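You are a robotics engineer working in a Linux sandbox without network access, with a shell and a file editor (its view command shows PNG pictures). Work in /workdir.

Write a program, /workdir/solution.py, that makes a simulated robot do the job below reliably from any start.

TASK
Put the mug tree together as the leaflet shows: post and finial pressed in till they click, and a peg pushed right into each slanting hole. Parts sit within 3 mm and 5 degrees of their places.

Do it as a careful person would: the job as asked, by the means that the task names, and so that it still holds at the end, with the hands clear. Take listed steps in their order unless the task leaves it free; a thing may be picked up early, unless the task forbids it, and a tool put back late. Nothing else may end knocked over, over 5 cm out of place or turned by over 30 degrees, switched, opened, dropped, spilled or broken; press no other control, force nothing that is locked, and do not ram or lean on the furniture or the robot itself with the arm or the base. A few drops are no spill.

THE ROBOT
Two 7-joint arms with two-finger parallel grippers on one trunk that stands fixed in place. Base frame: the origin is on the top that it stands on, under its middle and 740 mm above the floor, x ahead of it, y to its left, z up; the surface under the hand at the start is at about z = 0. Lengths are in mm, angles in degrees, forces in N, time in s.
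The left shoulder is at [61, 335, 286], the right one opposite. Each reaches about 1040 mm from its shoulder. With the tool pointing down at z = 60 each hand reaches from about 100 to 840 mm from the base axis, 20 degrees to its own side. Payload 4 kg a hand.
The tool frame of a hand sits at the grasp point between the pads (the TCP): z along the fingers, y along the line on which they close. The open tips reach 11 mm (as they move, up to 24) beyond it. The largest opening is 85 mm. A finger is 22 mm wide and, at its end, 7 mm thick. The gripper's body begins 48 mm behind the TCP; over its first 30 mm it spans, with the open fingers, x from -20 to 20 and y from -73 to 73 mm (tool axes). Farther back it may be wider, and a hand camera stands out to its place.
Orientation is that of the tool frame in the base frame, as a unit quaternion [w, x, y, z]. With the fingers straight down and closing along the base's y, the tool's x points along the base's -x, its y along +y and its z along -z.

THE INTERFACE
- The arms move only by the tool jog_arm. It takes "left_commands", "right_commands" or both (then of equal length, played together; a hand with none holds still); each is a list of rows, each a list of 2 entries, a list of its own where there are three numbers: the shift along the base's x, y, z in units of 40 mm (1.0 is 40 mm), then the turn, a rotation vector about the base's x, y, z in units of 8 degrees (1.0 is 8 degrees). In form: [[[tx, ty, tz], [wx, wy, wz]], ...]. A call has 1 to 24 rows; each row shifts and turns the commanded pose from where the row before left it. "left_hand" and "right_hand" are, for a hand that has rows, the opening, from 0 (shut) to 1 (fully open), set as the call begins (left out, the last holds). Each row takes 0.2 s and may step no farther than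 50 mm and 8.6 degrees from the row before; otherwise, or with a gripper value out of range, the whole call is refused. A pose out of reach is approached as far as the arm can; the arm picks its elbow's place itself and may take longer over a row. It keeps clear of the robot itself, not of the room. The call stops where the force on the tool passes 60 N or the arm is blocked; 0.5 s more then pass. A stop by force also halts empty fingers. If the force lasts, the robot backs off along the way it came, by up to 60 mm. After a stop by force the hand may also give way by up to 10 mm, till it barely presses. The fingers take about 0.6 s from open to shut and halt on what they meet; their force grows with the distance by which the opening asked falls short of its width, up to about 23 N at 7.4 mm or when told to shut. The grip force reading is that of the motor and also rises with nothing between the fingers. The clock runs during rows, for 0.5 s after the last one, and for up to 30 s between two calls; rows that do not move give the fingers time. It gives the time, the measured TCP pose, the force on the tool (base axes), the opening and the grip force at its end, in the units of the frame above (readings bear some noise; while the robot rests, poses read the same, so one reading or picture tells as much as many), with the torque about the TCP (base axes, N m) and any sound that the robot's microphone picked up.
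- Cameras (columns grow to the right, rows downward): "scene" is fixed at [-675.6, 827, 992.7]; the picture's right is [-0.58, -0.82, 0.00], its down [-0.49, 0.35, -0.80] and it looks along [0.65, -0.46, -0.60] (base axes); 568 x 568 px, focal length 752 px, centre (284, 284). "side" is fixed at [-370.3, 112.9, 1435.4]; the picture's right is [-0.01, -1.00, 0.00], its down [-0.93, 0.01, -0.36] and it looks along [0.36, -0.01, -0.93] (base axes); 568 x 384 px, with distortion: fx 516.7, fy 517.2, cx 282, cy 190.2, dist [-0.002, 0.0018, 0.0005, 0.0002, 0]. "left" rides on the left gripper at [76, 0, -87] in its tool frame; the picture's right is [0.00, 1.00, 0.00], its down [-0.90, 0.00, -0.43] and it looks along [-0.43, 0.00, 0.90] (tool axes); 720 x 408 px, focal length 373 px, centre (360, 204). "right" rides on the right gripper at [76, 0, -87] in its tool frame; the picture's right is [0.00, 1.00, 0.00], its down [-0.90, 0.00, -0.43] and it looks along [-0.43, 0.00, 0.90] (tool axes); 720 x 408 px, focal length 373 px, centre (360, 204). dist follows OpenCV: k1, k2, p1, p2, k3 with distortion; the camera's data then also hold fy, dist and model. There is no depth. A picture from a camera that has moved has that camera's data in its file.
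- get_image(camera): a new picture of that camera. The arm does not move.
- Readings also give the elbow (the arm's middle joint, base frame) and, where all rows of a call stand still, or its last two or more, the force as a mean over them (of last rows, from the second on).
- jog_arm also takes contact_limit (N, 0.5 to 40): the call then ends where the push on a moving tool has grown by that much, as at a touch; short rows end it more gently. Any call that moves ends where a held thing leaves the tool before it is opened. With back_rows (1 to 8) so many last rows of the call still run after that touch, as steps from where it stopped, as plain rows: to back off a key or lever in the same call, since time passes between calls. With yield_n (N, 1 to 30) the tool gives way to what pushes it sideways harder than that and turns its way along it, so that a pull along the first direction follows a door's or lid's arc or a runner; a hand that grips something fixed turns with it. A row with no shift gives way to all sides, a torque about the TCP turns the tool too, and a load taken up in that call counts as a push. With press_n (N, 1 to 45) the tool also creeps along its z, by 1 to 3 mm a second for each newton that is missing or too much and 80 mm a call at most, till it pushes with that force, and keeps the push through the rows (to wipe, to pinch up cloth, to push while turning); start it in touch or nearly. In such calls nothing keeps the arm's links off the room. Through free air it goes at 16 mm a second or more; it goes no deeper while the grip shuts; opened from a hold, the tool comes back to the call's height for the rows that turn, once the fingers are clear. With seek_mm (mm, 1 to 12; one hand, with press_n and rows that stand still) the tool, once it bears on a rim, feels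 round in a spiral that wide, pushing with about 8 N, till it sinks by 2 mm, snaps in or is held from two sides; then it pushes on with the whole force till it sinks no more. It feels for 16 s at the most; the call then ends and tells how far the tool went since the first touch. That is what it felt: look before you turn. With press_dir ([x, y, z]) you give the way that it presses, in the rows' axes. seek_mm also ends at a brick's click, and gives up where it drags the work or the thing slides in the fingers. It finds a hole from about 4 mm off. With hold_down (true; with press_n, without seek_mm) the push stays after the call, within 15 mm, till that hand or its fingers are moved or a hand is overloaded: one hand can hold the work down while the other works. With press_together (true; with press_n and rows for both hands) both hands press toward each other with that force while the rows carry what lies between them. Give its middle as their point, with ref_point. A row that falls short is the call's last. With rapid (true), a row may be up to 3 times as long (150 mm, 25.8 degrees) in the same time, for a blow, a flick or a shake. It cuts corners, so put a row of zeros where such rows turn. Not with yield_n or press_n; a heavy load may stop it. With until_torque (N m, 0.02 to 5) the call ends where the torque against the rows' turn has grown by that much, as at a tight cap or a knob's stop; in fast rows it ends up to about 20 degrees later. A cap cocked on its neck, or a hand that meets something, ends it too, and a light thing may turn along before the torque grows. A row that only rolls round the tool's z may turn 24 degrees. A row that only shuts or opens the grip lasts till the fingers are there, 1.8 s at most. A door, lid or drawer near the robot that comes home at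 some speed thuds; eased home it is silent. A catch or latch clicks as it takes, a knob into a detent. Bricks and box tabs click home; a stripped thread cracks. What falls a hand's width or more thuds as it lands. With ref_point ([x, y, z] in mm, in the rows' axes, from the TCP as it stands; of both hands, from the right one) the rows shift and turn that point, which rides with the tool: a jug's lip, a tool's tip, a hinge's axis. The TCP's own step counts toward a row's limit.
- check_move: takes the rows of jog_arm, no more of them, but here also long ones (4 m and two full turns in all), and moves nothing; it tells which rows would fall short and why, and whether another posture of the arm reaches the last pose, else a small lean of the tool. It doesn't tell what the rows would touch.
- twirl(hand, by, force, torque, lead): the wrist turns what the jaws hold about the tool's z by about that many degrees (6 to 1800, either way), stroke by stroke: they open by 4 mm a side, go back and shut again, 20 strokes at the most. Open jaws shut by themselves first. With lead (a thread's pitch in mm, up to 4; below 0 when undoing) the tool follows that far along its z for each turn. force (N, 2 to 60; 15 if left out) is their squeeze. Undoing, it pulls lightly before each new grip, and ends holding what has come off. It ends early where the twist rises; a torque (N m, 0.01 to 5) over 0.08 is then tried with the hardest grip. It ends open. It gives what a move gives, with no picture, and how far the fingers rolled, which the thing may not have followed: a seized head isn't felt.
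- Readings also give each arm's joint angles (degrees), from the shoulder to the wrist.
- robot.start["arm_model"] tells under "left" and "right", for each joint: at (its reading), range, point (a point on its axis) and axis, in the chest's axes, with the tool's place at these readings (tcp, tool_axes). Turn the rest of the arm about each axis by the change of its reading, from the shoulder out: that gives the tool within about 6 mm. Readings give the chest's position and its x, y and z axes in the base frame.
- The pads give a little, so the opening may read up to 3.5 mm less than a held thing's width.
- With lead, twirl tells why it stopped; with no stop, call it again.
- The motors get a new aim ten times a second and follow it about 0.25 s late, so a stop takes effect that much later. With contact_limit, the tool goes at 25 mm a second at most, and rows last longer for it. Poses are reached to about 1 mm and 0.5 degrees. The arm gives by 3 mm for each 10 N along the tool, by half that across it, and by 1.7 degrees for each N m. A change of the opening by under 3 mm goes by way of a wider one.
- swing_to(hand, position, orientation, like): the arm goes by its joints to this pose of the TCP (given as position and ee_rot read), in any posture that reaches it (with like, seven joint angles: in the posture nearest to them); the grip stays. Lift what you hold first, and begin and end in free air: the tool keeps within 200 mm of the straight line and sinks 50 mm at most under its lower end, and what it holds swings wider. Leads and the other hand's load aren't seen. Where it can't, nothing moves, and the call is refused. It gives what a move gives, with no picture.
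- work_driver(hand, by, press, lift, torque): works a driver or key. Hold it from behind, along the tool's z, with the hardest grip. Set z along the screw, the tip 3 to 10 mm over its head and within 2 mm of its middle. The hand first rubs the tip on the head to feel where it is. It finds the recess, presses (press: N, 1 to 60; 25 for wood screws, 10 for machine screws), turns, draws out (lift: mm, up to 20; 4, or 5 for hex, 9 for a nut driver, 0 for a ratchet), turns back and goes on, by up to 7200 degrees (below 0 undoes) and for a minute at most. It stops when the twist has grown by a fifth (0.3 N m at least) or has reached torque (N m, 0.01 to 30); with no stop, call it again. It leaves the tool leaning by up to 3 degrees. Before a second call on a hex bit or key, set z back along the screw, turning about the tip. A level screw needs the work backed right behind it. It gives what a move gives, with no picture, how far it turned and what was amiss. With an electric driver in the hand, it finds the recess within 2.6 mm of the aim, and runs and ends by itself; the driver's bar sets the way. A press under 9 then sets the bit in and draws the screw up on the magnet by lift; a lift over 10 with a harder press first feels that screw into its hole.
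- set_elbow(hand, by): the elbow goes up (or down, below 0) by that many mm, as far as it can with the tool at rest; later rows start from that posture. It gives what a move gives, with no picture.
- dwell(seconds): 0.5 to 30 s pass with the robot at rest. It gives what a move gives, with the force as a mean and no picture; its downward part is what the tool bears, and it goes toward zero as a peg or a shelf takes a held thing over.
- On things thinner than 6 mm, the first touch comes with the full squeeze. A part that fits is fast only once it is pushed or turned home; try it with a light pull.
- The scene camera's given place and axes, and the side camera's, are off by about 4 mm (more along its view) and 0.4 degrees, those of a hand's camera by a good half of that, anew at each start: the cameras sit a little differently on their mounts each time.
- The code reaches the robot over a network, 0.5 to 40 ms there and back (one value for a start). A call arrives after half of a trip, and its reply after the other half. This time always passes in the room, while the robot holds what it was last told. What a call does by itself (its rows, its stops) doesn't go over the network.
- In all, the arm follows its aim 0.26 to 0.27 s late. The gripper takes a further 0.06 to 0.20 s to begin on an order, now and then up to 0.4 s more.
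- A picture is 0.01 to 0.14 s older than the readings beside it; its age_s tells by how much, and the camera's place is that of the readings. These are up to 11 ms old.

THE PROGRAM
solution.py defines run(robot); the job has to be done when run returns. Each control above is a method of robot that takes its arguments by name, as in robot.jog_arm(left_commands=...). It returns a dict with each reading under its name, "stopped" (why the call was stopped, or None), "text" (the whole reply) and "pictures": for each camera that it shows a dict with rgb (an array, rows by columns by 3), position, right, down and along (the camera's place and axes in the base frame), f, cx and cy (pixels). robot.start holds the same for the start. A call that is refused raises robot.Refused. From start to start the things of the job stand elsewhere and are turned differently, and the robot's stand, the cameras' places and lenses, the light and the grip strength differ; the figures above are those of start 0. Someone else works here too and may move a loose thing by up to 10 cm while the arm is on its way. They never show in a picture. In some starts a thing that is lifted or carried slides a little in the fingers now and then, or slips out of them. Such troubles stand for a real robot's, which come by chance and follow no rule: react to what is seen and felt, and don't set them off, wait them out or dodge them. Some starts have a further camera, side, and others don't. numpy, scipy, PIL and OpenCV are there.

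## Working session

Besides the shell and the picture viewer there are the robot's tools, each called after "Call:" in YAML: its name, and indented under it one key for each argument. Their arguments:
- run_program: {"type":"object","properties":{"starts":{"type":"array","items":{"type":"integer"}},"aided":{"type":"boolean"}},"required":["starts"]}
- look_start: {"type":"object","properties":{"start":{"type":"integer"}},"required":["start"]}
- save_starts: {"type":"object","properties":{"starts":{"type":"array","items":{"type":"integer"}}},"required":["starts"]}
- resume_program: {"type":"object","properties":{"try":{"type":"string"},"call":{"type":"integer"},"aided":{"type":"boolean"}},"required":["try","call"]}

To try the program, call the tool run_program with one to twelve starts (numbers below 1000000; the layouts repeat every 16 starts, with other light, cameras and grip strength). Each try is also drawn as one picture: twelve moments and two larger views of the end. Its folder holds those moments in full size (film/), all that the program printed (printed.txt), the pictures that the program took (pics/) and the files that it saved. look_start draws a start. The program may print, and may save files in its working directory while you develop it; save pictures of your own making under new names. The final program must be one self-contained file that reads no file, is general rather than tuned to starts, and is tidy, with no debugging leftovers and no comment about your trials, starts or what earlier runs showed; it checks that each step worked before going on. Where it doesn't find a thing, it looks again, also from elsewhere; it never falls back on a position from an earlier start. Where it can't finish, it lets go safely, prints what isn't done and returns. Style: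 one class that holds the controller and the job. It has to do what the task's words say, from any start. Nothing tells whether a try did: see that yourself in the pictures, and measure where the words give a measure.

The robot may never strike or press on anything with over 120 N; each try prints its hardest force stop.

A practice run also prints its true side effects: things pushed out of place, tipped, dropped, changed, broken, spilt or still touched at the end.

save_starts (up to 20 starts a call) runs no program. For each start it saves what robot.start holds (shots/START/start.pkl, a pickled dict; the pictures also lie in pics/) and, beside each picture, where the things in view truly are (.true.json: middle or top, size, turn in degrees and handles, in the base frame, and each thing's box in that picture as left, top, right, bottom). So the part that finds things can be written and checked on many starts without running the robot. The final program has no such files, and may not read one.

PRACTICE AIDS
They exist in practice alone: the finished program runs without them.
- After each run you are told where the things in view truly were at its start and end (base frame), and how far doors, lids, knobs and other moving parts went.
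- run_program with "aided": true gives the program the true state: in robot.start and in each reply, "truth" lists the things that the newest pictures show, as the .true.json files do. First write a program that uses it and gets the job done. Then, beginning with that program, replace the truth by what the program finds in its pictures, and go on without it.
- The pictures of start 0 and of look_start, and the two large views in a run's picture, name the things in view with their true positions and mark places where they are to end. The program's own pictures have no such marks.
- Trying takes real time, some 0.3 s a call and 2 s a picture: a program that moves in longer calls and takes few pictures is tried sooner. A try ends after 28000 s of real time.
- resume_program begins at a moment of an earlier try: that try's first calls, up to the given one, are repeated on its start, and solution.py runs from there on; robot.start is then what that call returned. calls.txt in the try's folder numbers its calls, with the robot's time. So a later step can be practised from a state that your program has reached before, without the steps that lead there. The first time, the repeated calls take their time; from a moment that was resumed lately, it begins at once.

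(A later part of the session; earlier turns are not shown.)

```bash
cd /workdir && sed -n '985,1003p;1060,1114p;1148,1164p;1230,1246p' runs/031_start11/log.txt | sed "s/'head pan, tilt: \[6.2, 62.1\]'//" | cut -c1-250
```

```text
    809 swing l t=1621.1 [319.5, 402.7, 430.0] F [0.2, 0.4, 0.5] o 36.2 q [-15, -6, 1, 90, 0, 96, -119]  []
    810 jog_a l left_hand=1.00 t=1622.3 [319.7, 402.0, 429.8] F [0.0, 0.4, 0.0] o 85.0 q [-15, -6, 1, 90, 0, 96, -119]  []
< carry_out cpu 3.3
> carry_out upper peg 1 call 810 t=1622.3
> turn_tree call 810 t=1622.3
  effort [1.49]
> fetch upper peg 1 call 810 t=1622.3
    811 jog_a r right_hand=0.26 t=1632.0 [320.2, -317.5, 429.9] F [-1.5, 0.4, -0.2] o 22.7 q [3, -7, 0, 90, 0, 97, -2]  []
  best right take the upper peg 1 [6.36 7.82 8.02] 24 72
    812 swing r t=1636.7 [386.7, 69.2, 224.1] F [-0.5, -0.4, -0.8] o 22.7 q [45, 32, 1, 79, -11, 70, 73]  []
    813 swing r t=1639.9 [116.4, 194.5, 95.9] F [-0.1, 0.0, 0.0] o 22.7 q [75, 46, -4, 80, -9, 61, 124]  []
  fit109 [815] peg [ 43.1 171.4  22.4] el 2.6 az 17.4 yaw -162.1 share 0.99/142 d [ 0.55 -0.06 -0.12  0.01 -0.07  0.94] err [-0.5  0.8 -0.6] 88 -73.0
    816 jog_a r right_hand=0.26 t=1641.8 [116.8, 194.3, 95.9] F [-0.5, -0.6, -0.2] o 22.7 q [75, 46, -4, 80, -9, 61, 124]  []
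    817 jog_a r t=1642.6 [117.5, 195.0, 96.8] F [-0.2, 0.4, 0.7] o 22.7 q [75, 46, -4, 80, -9, 61, 124]  []
    818 jog_a r contact_limit=8.00 t=1645.8 [105.8, 192.2, 43.8] F [-0.8, -0.8, 0.4] o 22.7 q [77, 50, -3, 83, -10, 54, 125]  [, "stopped in row 6 (right hand): the force on the tool changed by as much as was asked; the commanded pose now lies on the
    819 jog_a r right_hand=0.26 t=1646.6 [105.4, 191.7, 43.9] F [1.5, 1.4, 3.1] o 22.7 q [77, 50, -3, 83, -10, 54, 125]  []
    820 jog_a r t=1648.1 [118.0, 194.9, 99.0] F [-0.1, 0.3, -0.2] o 22.7 q [75, 46, -4, 79, -9, 62, 124]  []
FAILED fetch stopped in row 6 (right hand): the force on the tool changed by as much as was asked; the commanded pose now lies on the row's line, as far along as the tool got
< carry_out cpu 8.5
  cand peg [(1.39, [321.0, 392.0, 5.0], 0.0), (1.28, [321.0, 391.0, 6.0], 0.0), (1.07, [43.0, 171.0, 23.0], 0.0), (1.05, [315.0, 482.0, 10.0], -0.1), (0.93, [127.0, 198.0, 28.0], -0.1), (0.93, [314.0, 482.0, 8.0], 0.1), (0.48, [66.0, -105.0, -5.0], 1
  cand finial [(1.26, [59.0, -107.0, 9.0], 1.0), (0.78, [86.0, -96.0, 42.0], -0.1), (0.69, [32.0, -117.0, 23.0], 0.2), (0.68, [30.0, -108.0, 22.0], 0.1), (0.62, [85.0, -104.0, 36.0], -0.1), (0.5, [113.0, 198.0, 3.0], 1.0), (0.44, [319.0, 412.0, 10.0]
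< survey cpu 28.6
> carry_out upper peg 1 call 874 t=1782.4
> turn_tree call 874 t=1782.4
  effort [1.31]
> fetch upper peg 1 call 874 t=1782.4
    875 jog_a r right_hand=0.26 t=1802.5 [319.7, -317.6, 430.2] F [-0.8, -0.2, 0.2] o 21.8 q [6, -7, 2, 91, 0, 97, -3]  []
  best right take the upper peg 1 [6.05 7.63 7.84] 24 72
    876 swing r t=1808.1 [368.6, 169.1, 285.6] F [0.9, 0.2, 0.2] o 21.8 q [54, 28, 1, 75, -11, 62, 87]  []
    877 swing r t=1810.7 [117.5, 194.4, 96.4] F [0.1, 0.6, 1.1] o 21.8 q [75, 46, -4, 79, -10, 62, 125]  []
  fit113 [879] peg [ 43.3 170.8  23.3] el 2.1 az 17.5 yaw -161.9 share 0.99/142 d [ 0.27 -0.22 -0.14  0.   -0.01  0.24] err [-0.3  0.2 -0.1] 88 -73.0
    880 jog_a r right_hand=0.26 t=1812.7 [117.7, 194.6, 96.5] F [0.1, -0.8, -0.4] o 21.8 q [75, 46, -4, 79, -10, 62, 125]  []
    881 jog_a r t=1813.4 [117.7, 194.7, 96.5] F [-0.2, 0.1, -0.6] o 21.8 q [75, 46, -4, 79, -10, 62, 125]  []
    882 jog_a r contact_limit=8.00 t=1816.2 [105.7, 190.5, 43.9] F [-0.9, 0.8, 2.2] o 21.7 q [76, 50, -4, 83, -11, 54, 126]  []
    883 jog_a r contact_limit=8.00 t=1816.9 [105.6, 190.6, 43.9] F [-0.6, -0.9, 6.4] o 21.7 q [76, 50, -4, 82, -10, 54, 126]  []
    884 jog_a r contact_limit=8.00 t=1817.6 [105.5, 190.7, 43.8] F [-2.0, -0.7, 7.4] o 22.2 q [76, 50, -4, 83, -10, 54, 125]  []
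    885 jog_a r contact_limit=8.00 t=1818.3 [105.6, 190.7, 43.8] F [-2.0, -2.5, 9.9] o 22.2 q [76, 50, -4, 83, -10, 54, 125]  []
    886 jog_a r right_hand=0.00 t=1819.7 [107.3, 192.6, 44.2] F [-0.2, 0.3, 11.5] o 12.1 q [76, 50, -4, 82, -10, 54, 125]  []
    887 jog_a r t=1821.2 [108.6, 190.5, 63.4] F [-0.3, 0.4, 0.7] o 12.1 q [76, 48, -4, 82, -10, 57, 125]  []
    888 jog_a r t=1822.5 [108.2, 189.9, 107.3] F [-0.5, -0.8, -0.5] o 12.1 q [76, 45, -4, 80, -9, 62, 123]  []
  fit114 [890] peg [ 45.5 170.7  85.4] el 2.1 az 17.3 yaw -125.3 share 0.85/112 d [-1.68  0.9   1.12 -1.05  0.73 -1.33] err [-1.  -0.1 -1. ] 88 -72.0
> offer right upper peg 1 call 890 t=1823.5
  best right put in the upper peg 1 [1.01 1.27 1.48] 4 12
    891 swing r t=1826.8 [82.8, 154.5, 226.2] F [0.0, -0.4, 0.4] o 12.1 q [60, 38, -18, 78, -18, 77, 89]  []
    892 swing r t=1831.0 [104.2, 146.3, 240.1] F [0.1, 0.7, 0.7] o 12.1 q [59, 33, -12, 83, -24, 76, 21]  []
    893 swing r t=1835.2 [127.7, 138.4, 256.0] F [-0.7, 0.2, -1.0] o 12.1 q [58, 29, -6, 87, -30, 74, -48]  []
    894 swing r t=1839.3 [153.1, 131.5, 274.6] F [0.4, 0.8, -0.3] o 12.1 q [57, 25, 0, 91, -35, 73, -117]  []
  best left watch from the side [1.33 1.46 1.58] 37 296
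    897 swing l t=1853.8 [247.3, 194.8, 559.1] F [-0.3, 0.5, 0.6] o 85.0 q [6, -43, -44, 107, 32, 71, 36]  []
    898 swing l t=1856.1 [96.6, 98.8, 487.5] F [0.7, -0.4, 0.2] o 85.0 q [21, -43, -82, 113, 42, 81, 59]  []
    899 swing l t=1857.7 [8.3, 94.8, 463.1] F [-0.5, 0.6, -0.4] o 85.0 q [30, -43, -100, 117, 47, 86, 70]  []
    900 swing l t=1859.3 [-82.0, 120.4, 443.9] F [0.5, 0.0, 0.2] o 85.0 q [38, -42, -120, 120, 53, 92, 81]  []
    901 swing l t=1861.9 [71.4, 101.9, 277.0] F [-0.5, 0.2, -0.4] o 85.0 q [6, -28, -126, 129, 36, 71, 43]  []
  fit115 [896, 903] peg [144.   87.9 222.2] el 35.3 az 92.4 yaw -41.8 share 0.88/213 d [-1.26  0.01  0.42 -0.18 -0.17  0.64] err [-0.5  1.1 -0.1] 55 33.0
  fit115 [896, 903] tree [147.   42.5  -0.1] el 90.0 az 74.1 yaw -27.8 share 0.89/169 d [-0.5  -0.45 -0.07 -0.05 -0.01 -1.07] err [-0.9  0.6 -0.1] 0 153.0
  tip [-1.26 -1.32 31.25] lean [ 0.39 -0.16] tree tilt [0.01 0.05]
    904 jog_a r contact_limit=6.00 t=1864.9 [155.8, 109.7, 262.0] F [-0.4, 0.9, -1.1] o 12.2 q [56, 23, 1, 96, -35, 70, -115]  []
    905 jog_a r contact_limit=6.00 t=1865.6 [154.2, 109.6, 259.2] F [0.0, 0.7, -0.6] o 12.2 q [56, 24, 1, 96, -35, 71, -115]  []
  fit116 [907, 908] peg [146.3  65.6 207.7] el 34.4 az 93.0 yaw -42.3 share 0.89/219 d [-1.42 -0.17  1.07  0.42  1.15 -0.45] err [-0.6  1.2 -0.2] 55 32.0
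  fit116 [907, 908] tree [147.3  42.6   0.1] el 89.9 az 17.2 yaw -28.8 share 0.82/291 d [ 0.15  0.19  0.06 -0.04  0.04 -0.99] err [-0.6  0.6  0.1] 0 153.0
  tip [-0.46 -0.65  4.53] lean [-0.54 -1.43] tree tilt [0.05 0.02]
    909 jog_a r t=1868.0 [156.5, 108.4, 260.4] F [-0.1, 0.6, 0.7] o 12.2 q [56, 23, 1, 97, -36, 70, -115]  []
> slide right upper peg 1 call 909 t=1868.0
    910 jog_a r t=1869.5 [156.7, 91.1, 247.9] F [-0.4, 1.3, 2.9] o 12.2 q [54, 22, 1, 101, -37, 67, -111]  []
  fit117 [911, 912] peg [146.6  47.7 195.1] el 35.5 az 90.4 yaw -43.5 share 0.87/139 d [ 1.29 -0.2   0.1   0.33 -0.21  0.08] err [-0.7  0.9 -0. ] 54 31.0
  fit117 [911, 912] tree [147.5  42.6   0. ] el 90.0 az 177.5 yaw -28.8 share 0.70/338 d [ 0.19  0.15  0.02  0.02 -0.04  0.  ] err [-0.6  0.6  0. ] 0 153.0
  tip [ -0.48  -0.63 -17.27] lean [0.51 0.73] tree tilt [-0.05  0.  ]
    913 jog_a r t=1870.9 [156.8, 93.9, 245.5] F [-0.6, 1.9, 1.6] o 12.2 q [56, 24, 1, 97, -34, 70, -116]  []
    914 jog_a r right_hand=0.26 t=1871.8 [157.1, 93.8, 244.9] F [-0.8, 0.0, -0.1] o 22.4 q [56, 24, 1, 98, -34, 70, -116]  []
    915 jog_a r t=1873.3 [184.5, 82.2, 291.8] F [1.0, 0.3, -0.5] o 22.4 q [54, 22, 3, 91, -32, 79, -118]  []
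  fit118 [917, 918] tree [147.4  43.    0.1] el 90.0 az 102.8 yaw -28.4 share 0.83/314 d [-0.29  0.3   0.06 -0.02 -0.01  0.31] err [-0.6  1.   0.1] 0 153.0
  fit119 [917, 918] peg [147.1  48.  195.8] el 30.2 az 91.4 yaw -88.4 share 0.93/206 d [ 0.15 -0.16  2.52  0.35 -0.6  -0.  ] err [-0.8  0.5 -0.8] 60 28.0
  judge upper peg 1 BAD [ 0.2 -0.1  0.4] sag 4.79 aside +0.16 TRUE tilt 60 roll +14.8 tree [(1.4)]
  best right stand aside [0.78 0.78 0.83] 48 96
    945 swing r t=1924.6 [320.2, -317.4, 430.3] F [-0.3, 0.3, 0.3] o 85.0 q [2, -7, 0, 90, 0, 97, 43]  []
< carry_out cpu 2.6
> carry_out upper peg 2 call 945 t=1924.6
> turn_tree call 945 t=1924.6
  effort [0.92]
> fetch upper peg 2 call 945 t=1924.6
    946 jog_a l left_hand=0.26 t=1928.7 [319.9, 403.3, 430.0] F [-0.2, -0.9, -0.6] o 21.9 q [-14, -6, 2, 89, 0, 96, 61]  []
  best left take the upper peg 2 [6.8  8.32 9.12] 10 36
    947 swing l t=1933.5 [314.9, 469.7, 78.3] F [0.1, 0.2, -0.2] o 21.9 q [-42, 26, -3, 128, -17, 34, 139]  []
  fit124 [949] peg [320.6 391.5   4.4] el 2.5 az 94.4 yaw -86.9 share 1.00/135 d [-0.44 -0.87 -0.13  0.09  0.01 -0.18] err [-0.9 -0.1 -0.6] 88 -175.0
    950 jog_a l left_hand=0.26 t=1935.4 [314.9, 469.7, 78.2] F [0.3, 0.0, 0.4] o 21.9 q [-42, 26, -3, 128, -17, 34, 139]  []
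    951 jog_a l t=1936.1 [314.1, 468.6, 78.1] F [0.0, 0.3, -0.7] o 21.9 q [-42, 26, -2, 128, -16, 35, 139]  []
    952 jog_a l contact_limit=8.00 t=1939.2 [315.7, 456.8, 25.9] F [-0.5, -1.9, 1.1] o 21.9 q [-43, 35, -6, 131, -19, 22, 141]  [, "stopped in row 6 (left hand): the force on the tool changed by as much as was asked; the commanded pose now lies on th
    953 jog_a l left_hand=0.26 t=1939.9 [315.8, 457.1, 25.9] F [-0.3, -0.3, -0.4] o 21.9 q [-43, 35, -6, 131, -19, 22, 141]  []
    954 jog_a l t=1941.4 [313.2, 469.6, 79.8] F [0.3, 0.2, -0.3] o 21.9 q [-43, 26, -4, 128, -15, 34, 139]  []
FAILED fetch stopped in row 6 (left hand): the force on the tool changed by as much as was asked; the commanded pose now lies on the row's line, as far along as the tool got
< carry_out cpu 2.7
> turn_tree call 1012 t=2086.7
  effort [0.96]
> fetch upper peg 2 call 1012 t=2086.7
    1013 jog_a l left_hand=0.26 t=2096.1 [320.3, 403.2, 429.9] F [0.3, 0.2, -0.2] o 22.2 q [-17, -6, 0, 89, 0, 96, 61]  []
  best left take the upper peg 2 [7.26 8.77 9.58] 9 36
    1014 swing l t=2100.8 [315.4, 468.9, 77.3] F [-0.2, 0.5, -1.0] o 22.2 q [-42, 27, -3, 128, -16, 34, 138]  []
  fit128 [1016] peg [321.1 391.4   4.2] el 2.3 az 94.4 yaw -84.0 share 1.00/141 d [-0.01  0.02 -0.09 -0.    0.   -0.15] err [-0.4 -0.3 -1. ] 88 -175.0
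    1017 jog_a l left_hand=0.26 t=2102.7 [315.5, 468.9, 77.4] F [-0.9, 0.4, 0.3] o 22.2 q [-42, 27, -3, 128, -16, 34, 138]  []
    1018 jog_a l t=2103.4 [314.1, 469.6, 77.4] F [-0.6, 0.3, 0.5] o 22.2 q [-43, 27, -3, 128, -16, 34, 139]  []
    1019 jog_a l contact_limit=8.00 t=2106.2 [317.0, 456.2, 25.7] F [0.3, 0.1, 4.2] o 22.2 q [-42, 35, -5, 131, -20, 23, 142]  []
    1020 jog_a l contact_limit=8.00 t=2106.9 [317.3, 456.2, 25.7] F [-0.6, -2.3, 8.0] o 22.7 q [-42, 35, -5, 130, -20, 23, 142]  []
    1021 jog_a l contact_limit=8.00 t=2107.6 [316.6, 456.7, 25.7] F [2.8, -5.5, 13.7] o 22.6 q [-42, 35, -6, 131, -20, 23, 143]  []
    1022 jog_a l contact_limit=8.00 t=2109.0 [315.9, 457.5, 26.0] F [-0.3, -0.4, 1.3] o 21.1 q [-43, 35, -6, 131, -20, 23, 142]  [, "stopped in row 1 (left hand): the force on the tool changed by as much as was asked; the commanded pose now lies on t
    1023 jog_a l left_hand=0.26 t=2109.8 [316.0, 457.9, 26.0] F [0.0, -0.3, 0.8] o 21.1 q [-43, 35, -6, 131, -20, 23, 142]  []
    1024 jog_a l t=2111.3 [313.5, 470.7, 79.9] F [-1.5, 0.0, 0.7] o 21.1 q [-42, 26, -3, 127, -16, 35, 139]  []
FAILED fetch stopped in row 1 (left hand): the force on the tool changed by as much as was asked; the commanded pose now lies on the row's line, as far along as the tool got
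< carry_out cpu 1.7
```

```bash
cd /workdir && cat dev/rp.py dev/off.py dev/t22.py; ls runs/031_start11 | head -30; head -c 1500 runs/031_start11/calls.txt; nproc; free -g
```

```text
"""replay of views from a run"""
from off import *
from t22 import looks
import gzip
class Replay:
    def __init__(s,run,start=0):
        s.run=run; s.L={L['n']:L for L in looks(run)}; s.g,s.s=offline(start,'core','see','find','job')
        s.files=sorted(f for f in glob.glob(run+'/pics/*.png') if not os.path.basename(f).startswith('000')); s.files.sort(key=lambda f:int(os.path.basename(f).split('_')[0]))
    def at(r,n):
        s,g,L=r.s,r.g,r.L[n]; s.now=L['now']; s.__dict__.update(pickle.loads(pickle.dumps(L['state'])))
        s.held={h:dict(shape=g[a.upper()],grasp=G,width=16,opening=36) for h,(a,G) in L['held'].items()}
        if s.tree is not None: s.set_tree(s.tree)
        return s
    def pic(r,n):
        k=sorted(r.L).index(n); return load(r.files[k])
    def view(r,n):
        keep=r.s.now; r.s.now=r.L[n]['now']; v=r.s.view(r.L[n]['hand'],r.pic(n)); r.s.now=keep; v['n']=n; return v
import sys,glob,pickle,time,os,subprocess
sys.path.insert(0,'/workdir/dev'); sys.path.insert(0,'/workdir')
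from io_ import load
from mont import mont
import numpy as np, cv2
np.set_printoptions(precision=2, suppress=True, linewidth=200)
def offline(start,*files):
    src=''.join(open('/workdir/dev/'+f+'.py').read() for f in ('head','shapes')+files)
    g={}; exec(compile(src,'src','exec'),g)
    class R: pass
    R.start=pickle.load(open(f'/workdir/shots/{start}/start.pkl','rb')); R.Refused=KeyError
    return g,g['MugTree'](R)
from scipy.spatial.transform import Rotation
class Fake:
    """kinematic stand-in"""
    class Refused(Exception): pass
    def __init__(s,start):
        import json
        s.start=pickle.load(open(f'/workdir/shots/{start}/start.pkl','rb')); s.now=dict(s.start); s.m=None
        seen={}
        for f in glob.glob(f'/workdir/shots/{start}/pics/*.true.json'):
            for t in json.load(open(f))['things']: seen[t['name'],tuple(t['centre'])]=t
        s.start['truth']=list(seen.values()); s.nswing=0
    def put(s,h,q):
        T=s.m.forward(s.m.arms[h],np.array([q]))[0][0]; x,y,z,w=Rotation.from_matrix(T[:3,:3]).as_quat()
        s.now=dict(s.now); s.now.update({h+'_position':T[:3,3].round(1).tolist(),h+'_ee_rot':[w,x,y,z],h+'_joint angles':list(q),'text':'','stopped':None}); s.now['time_s']+=1; return s.now
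    def swing_to(s,hand,position,orientation,like): s.nswing+=1; return s.put(hand,like)
    def dwell(s,seconds): return s.now
    def get_image(s,camera): return s.start
    def jog_arm(s,**k):
        for h in('left','right'):
            if h+'_commands' in k:
                q=np.array(s.now[h+'_joint angles'],float)[None]; T=s.m.forward(s.m.arms[h],q)[0][0]
                for t,w in k[h+'_commands']:
                    T[:3,3]+=np.array(t)*40; T[:3,:3]=Rotation.from_rotvec(np.array(w)*8,degrees=True).as_matrix()@T[:3,:3]
                    q,_=s.m.converge(h,q,T,4)
                s.put(h,q[0])
                if h+'_hand' in k: s.now[h+'_opening']=85*k[h+'_hand']
        return s.now

def overlay(s,views,crop=None,k=2):
    """pictures with the last fit's marks"""
    out=[]
    for v in views:
        im=cv2.resize(v['rgb'].astype(np.uint8),None,fx=k,fy=k,interpolation=cv2.INTER_CUBIC); allp=[]
        keep=s.mount; s.mount=s.dbg['mount']
        for _,w,m,_ in s.dbg['marks']:
            if w is not v: continue
            p=s.project(v,m['points']); ok=np.zeros(len(p),bool); ok[m['found']]=abs(m['miss'])<1.2; allp.append(p)
            for q,o in zip(p,ok): cv2.circle(im,tuple(int(round(x)) for x in ((q+0.5)*k-0.5)*16),16,(0,255,0) if o else (255,0,0),-1,cv2.LINE_AA,4)
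        s.mount=keep
        if crop and sum(map(len,allp)):
            c=(np.vstack(allp).min(0)+np.vstack(allp).max(0))/2*k; im=cv2.getRectSubPix(im,crop,tuple(c))
        out.append(im)
    return out
import pickle,sys,numpy as np
def looks(d):
    f=open(d+'/looks.pkl','rb')
    while 1:
        try: yield pickle.load(f)
        except EOFError: return
if __name__=='__main__':
  last=None
  for L in looks(sys.argv[1]):
    T=L['now'].get('truth',[]); p=[t for t in T if t['name']=='mug tree post']
    if not p: continue
    c=np.array(p[0]['centre']); o=[]
    for t in T:
        d=np.array(t['centre'])-c
        if t['name']=='maple peg' and np.hypot(*d[:2])<47 and t['centre'][2]>100: o.append((int(t['centre'][2]),int(round((np.degrees(np.arctan2(d[1],d[0]))-p[0]['yaw']+30)%360-30)),t['tilt']))
    o.sort()
    if o and [x[2] for x in o]!=last: print(L['n'],L['now']['time_s'],o); last=[x[2] for x in o]
  print([t for t in T if t['name']=='maple peg'][0])
calls.txt
ck1012.gz
ck1076.gz
ck1137.gz
ck1197.gz
ck144.gz
ck189.gz
ck218.gz
ck301.gz
ck340.gz
ck362.gz
ck41.gz
ck436.gz
ck465.gz
ck487.gz
ck511.gz
ck566.gz
ck591.gz
ck617.gz
ck639.gz
ck697.gz
ck720.gz
ck743.gz
ck786.gz
ck810.gz
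ck83.gz
ck874.gz
ck922.gz
ck945.gz
film
1 1.2 s jog_arm
2 2.3 s jog_arm
3 7.1 s swing_to
4 11.8 s swing_to
5 12.8 s dwell
6 12.8 s get_image
7 16.8 s swing_to
8 20.4 s swing_to
9 21.4 s dwell
10 21.5 s get_image
11 24.1 s swing_to
12 29.2 s swing_to
13 30.2 s dwell
14 30.2 s get_image
15 33.3 s swing_to
16 34.3 s dwell
17 34.3 s get_image
18 40.1 s swing_to
19 45.2 s swing_to
20 46.2 s dwell
21 46.3 s get_image
22 51.4 s swing_to
23 52.4 s dwell
24 52.4 s get_image
25 55.9 s swing_to
26 59.2 s swing_to
27 60.2 s dwell
28 60.2 s get_image
29 64.0 s swing_to
30 65.0 s dwell
31 65.0 s get_image
32 69.7 s swing_to
33 73.8 s swing_to
34 77.9 s swing_to
35 78.9 s dwell
36 78.9 s get_image
37 84.7 s swing_to
38 89.9 s swing_to
39 90.9 s dwell
40 90.9 s get_image
41 93.2 s swing_to
42 107.2 s jog_arm
43 109.6 s swing_to
44 110.6 s dwell
45 110.6 s get_image
46 111.6 s jog_arm
47 112.3 s jog_arm
48 115.0 s jog_arm
49 116.7 s jog_arm
50 118.2 s jog_arm
51 119.5 s jog_arm
52 120.5 s dwell
53 120.5 s get_image
54 122.8 s swing_to
55 123.8 s dwell
56 123.8 s get_image
57 128.3 s swing_to
58 132.0 s swing_to
59 133.0 s dwell
60 133.0 s get_image
61 134.9 s jog_arm
62 135.9 s dwell
63 135.9 s get_image
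64 136.0 s get_image
65 137.1 s jog_arm
66 137.8 s jog_arm
67 138.5 s jog_arm
68 139.2 s jog_arm
69 141.4 s jog_arm
70 142.1 s jog_arm
71 143.4 s jog_arm
72 145.0 s jog_arm
73 148.4 s swing_to
74 149.6 s jog_arm
75 153.1 s swing_to
76 156.8 s swing_to
77 157.8 s dwell
78 157.8 s get_image
79 160.7 s swing_to
80 165.9 s swing_to
81 2
               total        used        free      shared  buff/cache   available
Mem:               3           0           3           0           0           3
Swap:              0           0           0
```

```bash
cd /workdir/dev && cat t32.py && python3 t32.py 2>&1 | head -100
```

```text
import pickle,numpy as np,sys
from scipy.spatial.transform import Rotation
np.set_printoptions(precision=2,suppress=True,linewidth=200,sign=' ',floatmode='fixed')
R=pickle.load(open(sys.argv[1],'rb')); c=R[0][3][:3,3].copy(); R0=R[0][3][:3,:3]; p=R[0]
for r in R:
    tag,sh,sp,T,q,t=r; c+=sh
    print(f'{tag:6s} {t-p[5]:4.1f}',sh,'got',T[:3,3]-p[3][:3,3],'err',T[:3,3]-c,'rot',Rotation.from_matrix(T[:3,:3]@R0.T).as_rotvec(degrees=True),np.round((q-p[4])*10).astype(int)); p=r
Traceback (most recent call last):
  File "/workdir/dev/t32.py", line 4, in <module>
    R=pickle.load(open(sys.argv[1],'rb')); c=R[0][3][:3,3].copy(); R0=R[0][3][:3,:3]; p=R[0]
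                       ~~~~~~~~^^^
IndexError: list index out of range
```

```bash
cd /workdir/dev && python3 t32.py ../runs/032_start0/R.pkl 2>&1 | cut -c1-150
```

```text
start   0.0 [ 0.00  0.00  0.00] got [ 0.00  0.00  0.00] err [ 0.00  0.00  0.00] rot [ 0.00  0.00  0.00] [ 0  0  0  0  0  0  0]
zero    0.7 [ 0.00  0.00  0.00] got [ 0.00  0.00  0.00] err [ 0.00  0.00  0.00] rot [ 0.00  0.00  0.00] [ 0  0  0  0  0  0  0]
zero    0.7 [ 0.00  0.00  0.00] got [ 0.00  0.00  0.00] err [ 0.00  0.00  0.00] rot [ 0.00  0.00  0.00] [ 0  0  0  0  0  0  0]
zero    0.8 [ 0.00  0.00  0.00] got [ 0.00  0.00  0.00] err [ 0.00  0.00  0.00] rot [ 0.00  0.00  0.00] [ 0  0  0  0  0  0  0]
zero    0.7 [ 0.00  0.00  0.00] got [ 0.00  0.00  0.00] err [ 0.00  0.00  0.00] rot [ 0.00  0.00  0.00] [ 0  0  0  0  0  0  0]
rand    0.7 [ 0.09 -0.09  0.45] got [ 0.10 -0.10  1.00] err [ 0.01 -0.01  0.55] rot [ 0.00  0.00  0.00] [ 0  0  0 -2 -1  1 -1]
dwell   1.0 [ 0.00  0.00  0.00] got [ 0.00  0.00  0.00] err [ 0.01 -0.01  0.55] rot [ 0.00  0.00  0.00] [ 0  0  0  0  0  0  0]
rand    0.8 [ 0.07 -0.37  0.25] got [-0.70 -0.60 -0.10] err [-0.76 -0.23  0.20] rot [ 0.00  0.00  0.00] [-2 -1  0  2  0  0  2]
dwell   1.0 [ 0.00  0.00  0.00] got [ 0.00  0.00 -0.10] err [-0.76 -0.23  0.10] rot [ 0.00  0.00  0.00] [ 0  0  0  0  0  0 -1]
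rand    0.7 [ 0.91  0.66 -0.49] got [ 1.40  0.90 -0.70] err [-0.27  0.00 -0.11] rot [ 0.00  0.00  0.00] [ 2  2  1 -2  1 -1 -1]
dwell   1.0 [ 0.00  0.00  0.00] got [ 0.00 -0.10  0.00] err [-0.27 -0.10 -0.11] rot [ 0.00  0.00  0.00] [ 0  0  0  0  0  0  1]
rand    0.7 [-0.89 -0.44  0.03] got [-0.60 -0.70 -0.20] err [ 0.01 -0.36 -0.34] rot [ 0.00  0.00  0.00] [-2 -1 -1  2  0  0  1]
dwell   1.1 [ 0.00  0.00  0.00] got [ 0.00 -0.10  0.00] err [ 0.01 -0.46 -0.34] rot [ 0.00  0.00  0.00] [ 0  0  0  0  0  0  0]
rand    0.7 [-1.63 -0.15 -0.87] got [-1.60  0.10 -0.10] err [ 0.04 -0.21  0.43] rot [ 0.11  0.00 -0.03] [-1 -2 -1  3 -2 -2  0]
dwell   1.0 [ 0.00  0.00  0.00] got [ 0.00  0.00 -0.20] err [ 0.04 -0.21  0.23] rot [ 0.00  0.00  0.00] [ 0  0  0  0  1  0  0]
rand    0.7 [-0.51 -0.38 -0.22] got [ 0.00  0.00  0.10] err [ 0.55  0.17  0.56] rot [ 0.00  0.00  0.00] [ 0  0  0  0  0  0  0]
dwell   1.0 [ 0.00  0.00  0.00] got [ 0.00  0.00  0.00] err [ 0.55  0.17  0.56] rot [ 0.00  0.00  0.00] [ 0  0  0  0  0  0  0]
rand    0.8 [ 0.29  0.73 -0.09] got [ 0.00  0.00 -0.10] err [ 0.26 -0.55  0.55] rot [ 0.00  0.00  0.00] [ 0  0  0  0  0  0  0]
rand    0.7 [ 0.96 -0.47  0.25] got [ 1.00 -0.70  0.00] err [ 0.31 -0.79  0.30] rot [ 0.00  0.00  0.00] [ 0  1  1 -1  0  1  1]
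rand    0.7 [ 0.63  0.07 -0.52] got [ 0.70  0.80 -0.20] err [ 0.37 -0.06  0.62] rot [ 0.00  0.00  0.00] [ 2  1  0 -2  1  0 -1]
rand    0.8 [-0.65 -0.32  0.15] got [-0.60 -0.70  0.00] err [ 0.42 -0.43  0.47] rot [ 0.00  0.00  0.00] [-2 -1  0  2 -1  0  1]
rand    0.7 [-0.71 -0.15 -0.11] got [-0.90  0.50 -0.10] err [ 0.23  0.21  0.48] rot [ 0.00  0.00  0.00] [ 0 -1 -1  1  0 -1 -1]
rand    0.7 [ 0.38  0.15  0.25] got [ 0.00  0.00  0.00] err [-0.15  0.06  0.23] rot [ 0.00  0.00  0.00] [ 0  0  0  0  0  0  0]
rand    0.8 [-0.46 -0.09  0.55] got [ 0.00  0.00  0.00] err [ 0.31  0.15 -0.32] rot [ 0.00  0.00  0.00] [ 0  0  0  0  0  0  0]
rand    0.7 [ 1.05 -0.88  1.06] got [ 0.70 -1.30  1.40] err [-0.04 -0.27  0.02] rot [ 0.00  0.00  0.00] [-2  0  0 -2  0  3  1]
line    0.7 [ 1.10  0.47 -0.90] got [ 1.30  0.40 -1.10] err [ 0.16 -0.34 -0.18] rot [ 0.00  0.00  0.00] [ 2  3  1 -1  1  0  0]
line    0.7 [ 1.10  0.47 -0.90] got [ 1.00  0.80 -0.10] err [ 0.05 -0.01  0.62] rot [ 0.00  0.00  0.00] [ 2  1  1 -2  1  0 -1]
line    0.8 [ 1.10  0.47 -0.90] got [ 1.20  0.30 -0.90] err [ 0.15 -0.19  0.62] rot [ 0.00  0.00  0.00] [ 1  2  0 -1  2 -1  0]
line    0.7 [ 1.10  0.47 -0.90] got [ 0.70  0.80 -1.10] err [-0.25  0.14  0.42] rot [ 0.00  0.00  0.00] [ 2  2  1  0  1 -2  0]
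line    0.7 [ 1.10  0.47 -0.90] got [ 1.40  0.10 -1.20] err [ 0.04 -0.23  0.11] rot [ 0.00  0.00  0.00] [ 1  2  1 -1  1  0  0]
line    0.8 [ 1.10  0.47 -0.90] got [ 1.60  0.30 -1.00] err [ 0.54 -0.40  0.01] rot [ 0.00  0.00  0.00] [ 1  2  1  0  2 -1  0]
line    0.7 [ 1.10  0.47 -0.90] got [ 0.40  0.90 -1.10] err [-0.17  0.02 -0.19] rot [ 0.00  0.00  0.00] [ 1  2  0  0  1 -2 -1]
line    0.9 [ 1.10  0.47 -0.90] got [ 1.40  1.00 -0.50] err [ 0.13  0.55  0.21] rot [ 0.00  0.00  0.00] [ 2  2  1 -2  1  0  0]
line    0.7 [ 1.10  0.47 -0.90] got [ 1.10 -0.10 -1.30] err [ 0.13 -0.02 -0.19] rot [ 0.00  0.00  0.00] [ 1  2  0 -1  1 -1  0]
line    0.7 [ 1.10  0.47 -0.90] got [ 1.20  0.60 -0.50] err [ 0.22  0.10  0.21] rot [ 0.00  0.00  0.00] [ 2  2  1 -1  2  0 -1]
line    0.8 [ 1.10  0.47 -0.90] got [ 1.10  0.50 -0.70] err [ 0.22  0.13  0.41] rot [ 0.00  0.00  0.00] [ 1  2  1 -1  1 -1  0]
line    0.7 [ 1.10  0.47 -0.90] got [ 1.30  0.40 -1.20] err [ 0.41  0.06  0.11] rot [ 0.00  0.00  0.00] [ 1  2  1 -1  2  0  1]
tiny    0.7 [-0.15 -0.06  0.12] got [ 0.00 -0.10 -0.10] err [ 0.56  0.02 -0.11] rot [ 0.00  0.00  0.00] [ 0  0  0  0 -1  0  0]
tiny    0.8 [-0.15 -0.06  0.12] got [-0.80  0.40 -0.10] err [-0.09  0.48 -0.33] rot [ 0.00  0.00  0.00] [ 1 -1 -1  1  0 -1 -1]
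tiny    0.7 [-0.15 -0.06  0.12] got [ 0.10  0.00  0.10] err [ 0.16  0.55 -0.35] rot [ 0.00  0.00  0.00] [-1  0  0  0  0  0  0]
tiny    0.7 [-0.15 -0.06  0.12] got [ 0.00  0.00  0.00] err [ 0.30  0.61 -0.47] rot [ 0.00  0.00  0.00] [ 0  0  0  0  0  0  0]
tiny    0.8 [-0.15 -0.06  0.12] got [ 0.00 -0.50  0.70] err [ 0.45  0.17  0.11] rot [ 0.00  0.00  0.00] [-1 -1  0  0  0  0  0]
tiny    0.7 [-0.15 -0.06  0.12] got [ 0.10  0.10 -0.30] err [ 0.70  0.34 -0.31] rot [ 0.00  0.00  0.00] [ 1  1  0  0  0  0  0]
tiny    0.7 [-0.15 -0.06  0.12] got [-0.10  0.00  0.10] err [ 0.74  0.40 -0.33] rot [ 0.00  0.00  0.00] [ 0  0  0  0  0  0  0]
tiny    0.8 [-0.15 -0.06  0.12] got [-1.20 -0.80  0.70] err [-0.31 -0.34  0.25] rot [ 0.00  0.00  0.00] [-2 -2 -1  0 -1  1  1]
tiny    0.7 [-0.15 -0.06  0.12] got [ 0.10  0.00 -0.10] err [-0.06 -0.28  0.03] rot [ 0.00  0.00  0.00] [ 0  0  0  0  0  0  0]
tiny    0.7 [-0.15 -0.06  0.12] got [ 0.00  0.00  0.00] err [ 0.09 -0.21 -0.09] rot [ 0.00  0.00  0.00] [ 0  0  0  0  0  0  0]
tiny    0.8 [-0.15 -0.06  0.12] got [ 0.00  0.00  0.00] err [ 0.23 -0.15 -0.21] rot [ 0.00  0.00  0.00] [ 0  0  0  0  0  0  0]
tiny    0.7 [-0.15 -0.06  0.12] got [ 0.00  0.00  0.00] err [ 0.38 -0.09 -0.33] rot [ 0.00  0.00  0.00] [ 0  0  0  0  0  0  0]
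line3   1.5 [-2.21 -0.95  1.80] got [-1.80 -1.10  2.10] err [ 0.79 -0.24 -0.03] rot [ 0.00  0.00  0.00] [-3 -4 -1  2 -3  2  0]
line3   1.6 [-2.21 -0.95  1.80] got [-2.10 -0.80  2.10] err [ 0.90 -0.09  0.27] rot [ 0.00  0.00  0.00] [-2 -4 -2  1 -2  2  0]
line3   1.5 [-2.21 -0.95  1.80] got [-2.30 -1.00  1.50] err [ 0.80 -0.15 -0.03] rot [ 0.00  0.00  0.00] [-3 -3 -1  2 -3  1  1]
line3   1.5 [-2.21 -0.95  1.80] got [-1.90 -0.80  1.40] err [ 1.11 -0.00 -0.42] rot [ 0.00  0.00  0.00] [-3 -4 -1  2 -2  1  0]
line3   1.5 [-2.21 -0.95  1.80] got [-2.20 -1.00  1.90] err [ 1.12 -0.06 -0.32] rot [ 0.00  0.00  0.00] [-2 -3 -2  1 -2  2  0]
line3   1.6 [-2.21 -0.95  1.80] got [-1.60 -0.80  1.50] err [ 1.73  0.09 -0.62] rot [ 0.00  0.00  0.00] [-2 -3 -1  1 -2  1  1]
line3   1.5 [-2.21 -0.95  1.80] got [-2.10 -1.00  1.80] err [ 1.83  0.04 -0.62] rot [ 0.00  0.00  0.00] [-3 -4 -1  1 -3  2  0]
line3   1.5 [-2.21 -0.95  1.80] got [-1.90 -0.80  2.10] err [ 2.14  0.18 -0.31] rot [ 0.00  0.00  0.00] [-3 -4 -2  2 -2  3  1]
line3   1.6 [-2.21 -0.95  1.80] got [-2.00 -1.10  2.00] err [ 2.35  0.03 -0.11] rot [ 0.00  0.00  0.00] [-3 -3 -1  1 -3  2  0]
line3   1.5 [-2.21 -0.95  1.80] got [-3.20 -0.40  2.00] err [ 1.36  0.57  0.09] rot [ 0.00  0.00  0.00] [-3 -5 -2  2 -3  1  0]
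cl      0.7 [ 1.47  0.63 -1.20] got [ 1.80  0.10 -1.30] err [ 1.68  0.04 -0.01] rot [ 0.00  0.00  0.00] [ 1  3  1 -1  2 -1  0]
cl      0.8 [ 1.47  0.63 -1.20] got [ 1.90  1.10 -1.20] err [ 2.11  0.51 -0.01] rot [ 0.00  0.00  0.00] [ 4  3  1 -3  2  0 -1]
cl      0.7 [ 1.47  0.63 -1.20] got [ 1.40  0.30 -1.30] err [ 2.04  0.18 -0.11] rot [ 0.00  0.00  0.00] [ 1  3  1  0  2 -2  0]
cl      0.7 [ 1.47  0.63 -1.20] got [ 0.80  0.80 -1.20] err [ 1.37  0.35 -0.11] rot [ 0.00  0.00  0.00] [ 2  1  0  0  1 -2  0]
cl      0.8 [ 1.47  0.63 -1.20] got [ 1.90  0.50 -1.40] err [ 1.80  0.22 -0.32] rot [ 0.00  0.00  0.00] [ 1  4  2 -1  2 -1  0]
cl      0.7 [ 1.47  0.63 -1.20] got [ 1.90  0.40 -1.10] err [ 2.23 -0.01 -0.22] rot [ 0.00  0.00  0.00] [ 2  3  1 -2  2  0 -1]
cl      0.7 [ 1.47  0.63 -1.20] got [ 0.50  1.10 -1.00] err [ 1.25  0.46 -0.02] rot [ 0.00  0.00  0.00] [ 2  1  0  0  1 -2  0]
cl      0.8 [ 1.47  0.63 -1.20] got [ 2.00  0.20 -1.40] err [ 1.78  0.03 -0.22] rot [ 0.00  0.00  0.00] [ 2  3  1 -1  2 -1  0]
cl      0.7 [ 1.47  0.63 -1.20] got [ 1.50  0.30 -1.10] err [ 1.81 -0.30 -0.12] rot [ 0.00  0.00  0.00] [ 1  2  1 -1  2 -1  0]
cl      0.7 [ 1.47  0.63 -1.20] got [ 1.60  0.20 -0.90] err [ 1.94 -0.73  0.18] rot [ 0.00  0.00  0.00] [ 2  3  1 -2  2  0  0]
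long    1.3 [ 14.72   6.31 -11.98] got [ 14.70   7.40 -12.40] err [ 1.92  0.36 -0.24] rot [ 0.01  0.14  0.02] [ 19  27   9 -13  17  -9  -4]
long    1.4 [-14.72  -6.31  11.98] got [-15.30  -6.60  11.80] err [ 1.34  0.07 -0.42] rot [ 0.11  0.00 -0.03] [-20 -27 -10  14 -17   8   3]
long    1.3 [ 14.72   6.31 -11.98] got [ 15.20   6.40 -11.80] err [ 1.82  0.16 -0.24] rot [-0.02  0.15 -0.10] [ 19  27   9 -14  17  -9  -3]
long    1.3 [-14.72  -6.31  11.98] got [-15.10  -6.80  11.80] err [ 1.44 -0.33 -0.42] rot [ 0.00  0.00  0.00] [-20 -27 -10  15 -17   8   3]
long    1.4 [ 14.72   6.31 -11.98] got [ 15.40   6.70 -12.30] err [ 2.12  0.06 -0.74] rot [ 0.01  0.14  0.02] [ 20  27  10 -15  18  -8  -3]
long    1.3 [-14.72  -6.31  11.98] got [-14.90  -6.10  12.60] err [ 1.94  0.27 -0.12] rot [ 0.00  0.00  0.00] [-19 -26 -11  13 -17   8   2]
long    1.3 [ 14.72   6.31 -11.98] got [ 14.50   6.40 -12.10] err [ 1.72  0.36 -0.24] rot [ 0.00  0.00  0.00] [ 19  26  10 -13  17  -8  -3]
long    1.4 [-14.72  -6.31  11.98] got [-15.30  -6.90  12.00] err [ 1.14 -0.23 -0.22] rot [ 0.00  0.00  0.00] [-20 -27 -11  15 -17   8   3]
long    1.3 [ 14.72   6.31 -11.98] got [ 15.80   6.70 -11.70] err [ 2.22  0.16  0.06] rot [ 0.01  0.14  0.02] [ 19  28  10 -16  18  -7  -3]
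long    1.3 [-14.72  -6.31  11.98] got [-14.80  -6.50  12.30] err [ 2.14 -0.03  0.38] rot [ 0.11  0.00 -0.03] [-19 -27 -11  13 -17   8   2]
press0  0.8 [ 1.47  0.63 -1.20] got [ 1.80  0.30 -1.80] err [ 2.47 -0.36 -0.23] rot [-0.00  0.11  0.01] [ 2  4  1 -1  2 -1  0]
press0  0.7 [-1.47 -0.63  1.20] got [-2.00 -0.40  0.90] err [ 1.94 -0.13 -0.52] rot [-0.00  0.11  0.01] [-2 -3 -1  3 -2  0  0]
press0  0.7 [ 1.47  0.63 -1.20] got [ 1.50  0.10 -1.20] err [ 1.97 -0.66 -0.53] rot [-0.00  0.11  0.01] [ 1  2  1 -1  2  0  0]
press0  0.8 [-1.47 -0.63  1.20] got [-1.40 -0.10  1.20] err [ 2.04 -0.13 -0.52] rot [ 0.00  0.00  0.00] [-1 -2 -1  1 -2  0  0]
press0  0.7 [ 1.47  0.63 -1.20] got [ 1.60  0.10 -1.20] err [ 2.17 -0.66 -0.53] rot [ 0.00  0.00  0.00] [ 1  2  1 -1  2 -1  0]
press0  0.7 [-1.47 -0.63  1.20] got [-1.50 -0.10  1.10] err [ 2.14 -0.13 -0.62] rot [ 0.00  0.00  0.00] [-1 -2 -1  1 -2  1  0]
press0  0.8 [ 1.47  0.63 -1.20] got [ 1.50  0.10 -1.40] err [ 2.17 -0.66 -0.83] rot [ 0.00  0.00  0.00] [ 1  3  1 -1  2 -1  0]
press0  0.7 [-1.47 -0.63  1.20] got [-1.60 -0.20  1.20] err [ 2.04 -0.23 -0.82] rot [ 0.00  0.00  0.00] [-1 -3 -1  1 -2  1  0]
press0  0.7 [ 1.47  0.63 -1.20] got [ 1.30  0.20 -1.00] err [ 1.87 -0.66 -0.63] rot [ 0.00  0.00  0.00] [ 1  3  1 -1  2 -1  0]
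press0  0.8 [-1.47 -0.63  1.20] got [-1.30 -0.10  0.80] err [ 2.04 -0.13 -1.02] rot [ 0.00  0.00  0.00] [-2 -3 -1  1 -2  0  0]
swing   0.7 [ 0.25  0.08 -0.04] got [ 1.10  0.70  0.30] err [ 2.89  0.49 -0.69] rot [ 0.00  0.00  0.00] [ 3  2  1 -3  2  2 -1]
swing   0.8 [-0.31  0.30  0.06] got [ 1.10  1.40 -0.20] err [ 4.30  1.58 -0.95] rot [ 0.00  0.00  0.00] [ 3  2  0 -3  1  0 -2]
swing   0.7 [ 0.30  0.02  0.26] got [-0.70 -0.80  0.00] err [ 3.30  0.77 -1.21] rot [ 0.00  0.00  0.00] [-2 -1  0  2 -1 -1  2]
swing   0.8 [-0.20  0.24  0.16] got [-0.30 -0.60 -1.40] err [ 3.20 -0.07 -2.77] rot [ 0.00  0.00  0.00] [-2  0  0  4  0 -2  1]
swing   0.7 [-0.49 -0.10  0.33] got [-2.00 -0.20  1.40] err [ 1.69 -0.17 -1.70] rot [ 0.00  0.00  0.00] [-1 -3 -2  1 -2  1  0]
swing   0.8 [ 0.20 -0.14  0.04] got [ 3.50 -0.60 -2.60] err [ 4.98 -0.63 -4.34] rot [ 0.00  0.00  0.00] [ 1  4  2 -1  4 -1  1]
swing   0.7 [ 0.16 -0.17 -0.16] got [-3.30 -0.90  4.40] err [ 1.52 -1.36  0.22] rot [ 0.00  0.00  0.00] [-3 -6 -2 -1 -4  4 -1]
swing   0.8 [-0.09 -0.02  0.04] got [ 2.40  2.30 -4.00] err [ 4.01  0.96 -3.82] rot [-0.00  0.11  0.01] [ 5  6  2  0  3 -5 -1]
swing   0.8 [-0.22  0.12 -0.57] got [ 0.00 -0.10  3.30] err [ 4.22  0.74  0.05] rot [-0.00  0.11  0.01] [ 0 -1 -1 -4 -1  5 -1]
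swing   0.7 [-0.40  0.10 -0.11] got [-1.40 -0.30 -2.20] err [ 3.22  0.34 -2.04] rot [-0.00  0.11  0.01] [-2 -1  0  5  0 -4  1]
swing   0.8 [-0.20 -0.22 -0.38] got [ 0.80 -1.30  3.20] err [ 4.22 -0.74  1.54] rot [-0.00  0.11  0.01] [-2 -1 -1 -4 -1  6  1]
swing   0.7 [ 0.49  0.18 -0.26] got [-0.80  0.50 -2.80] err [ 2.93 -0.42 -1.00] rot [-0.00  0.11  0.01] [ 1  1  0  4  0 -6  0]
```

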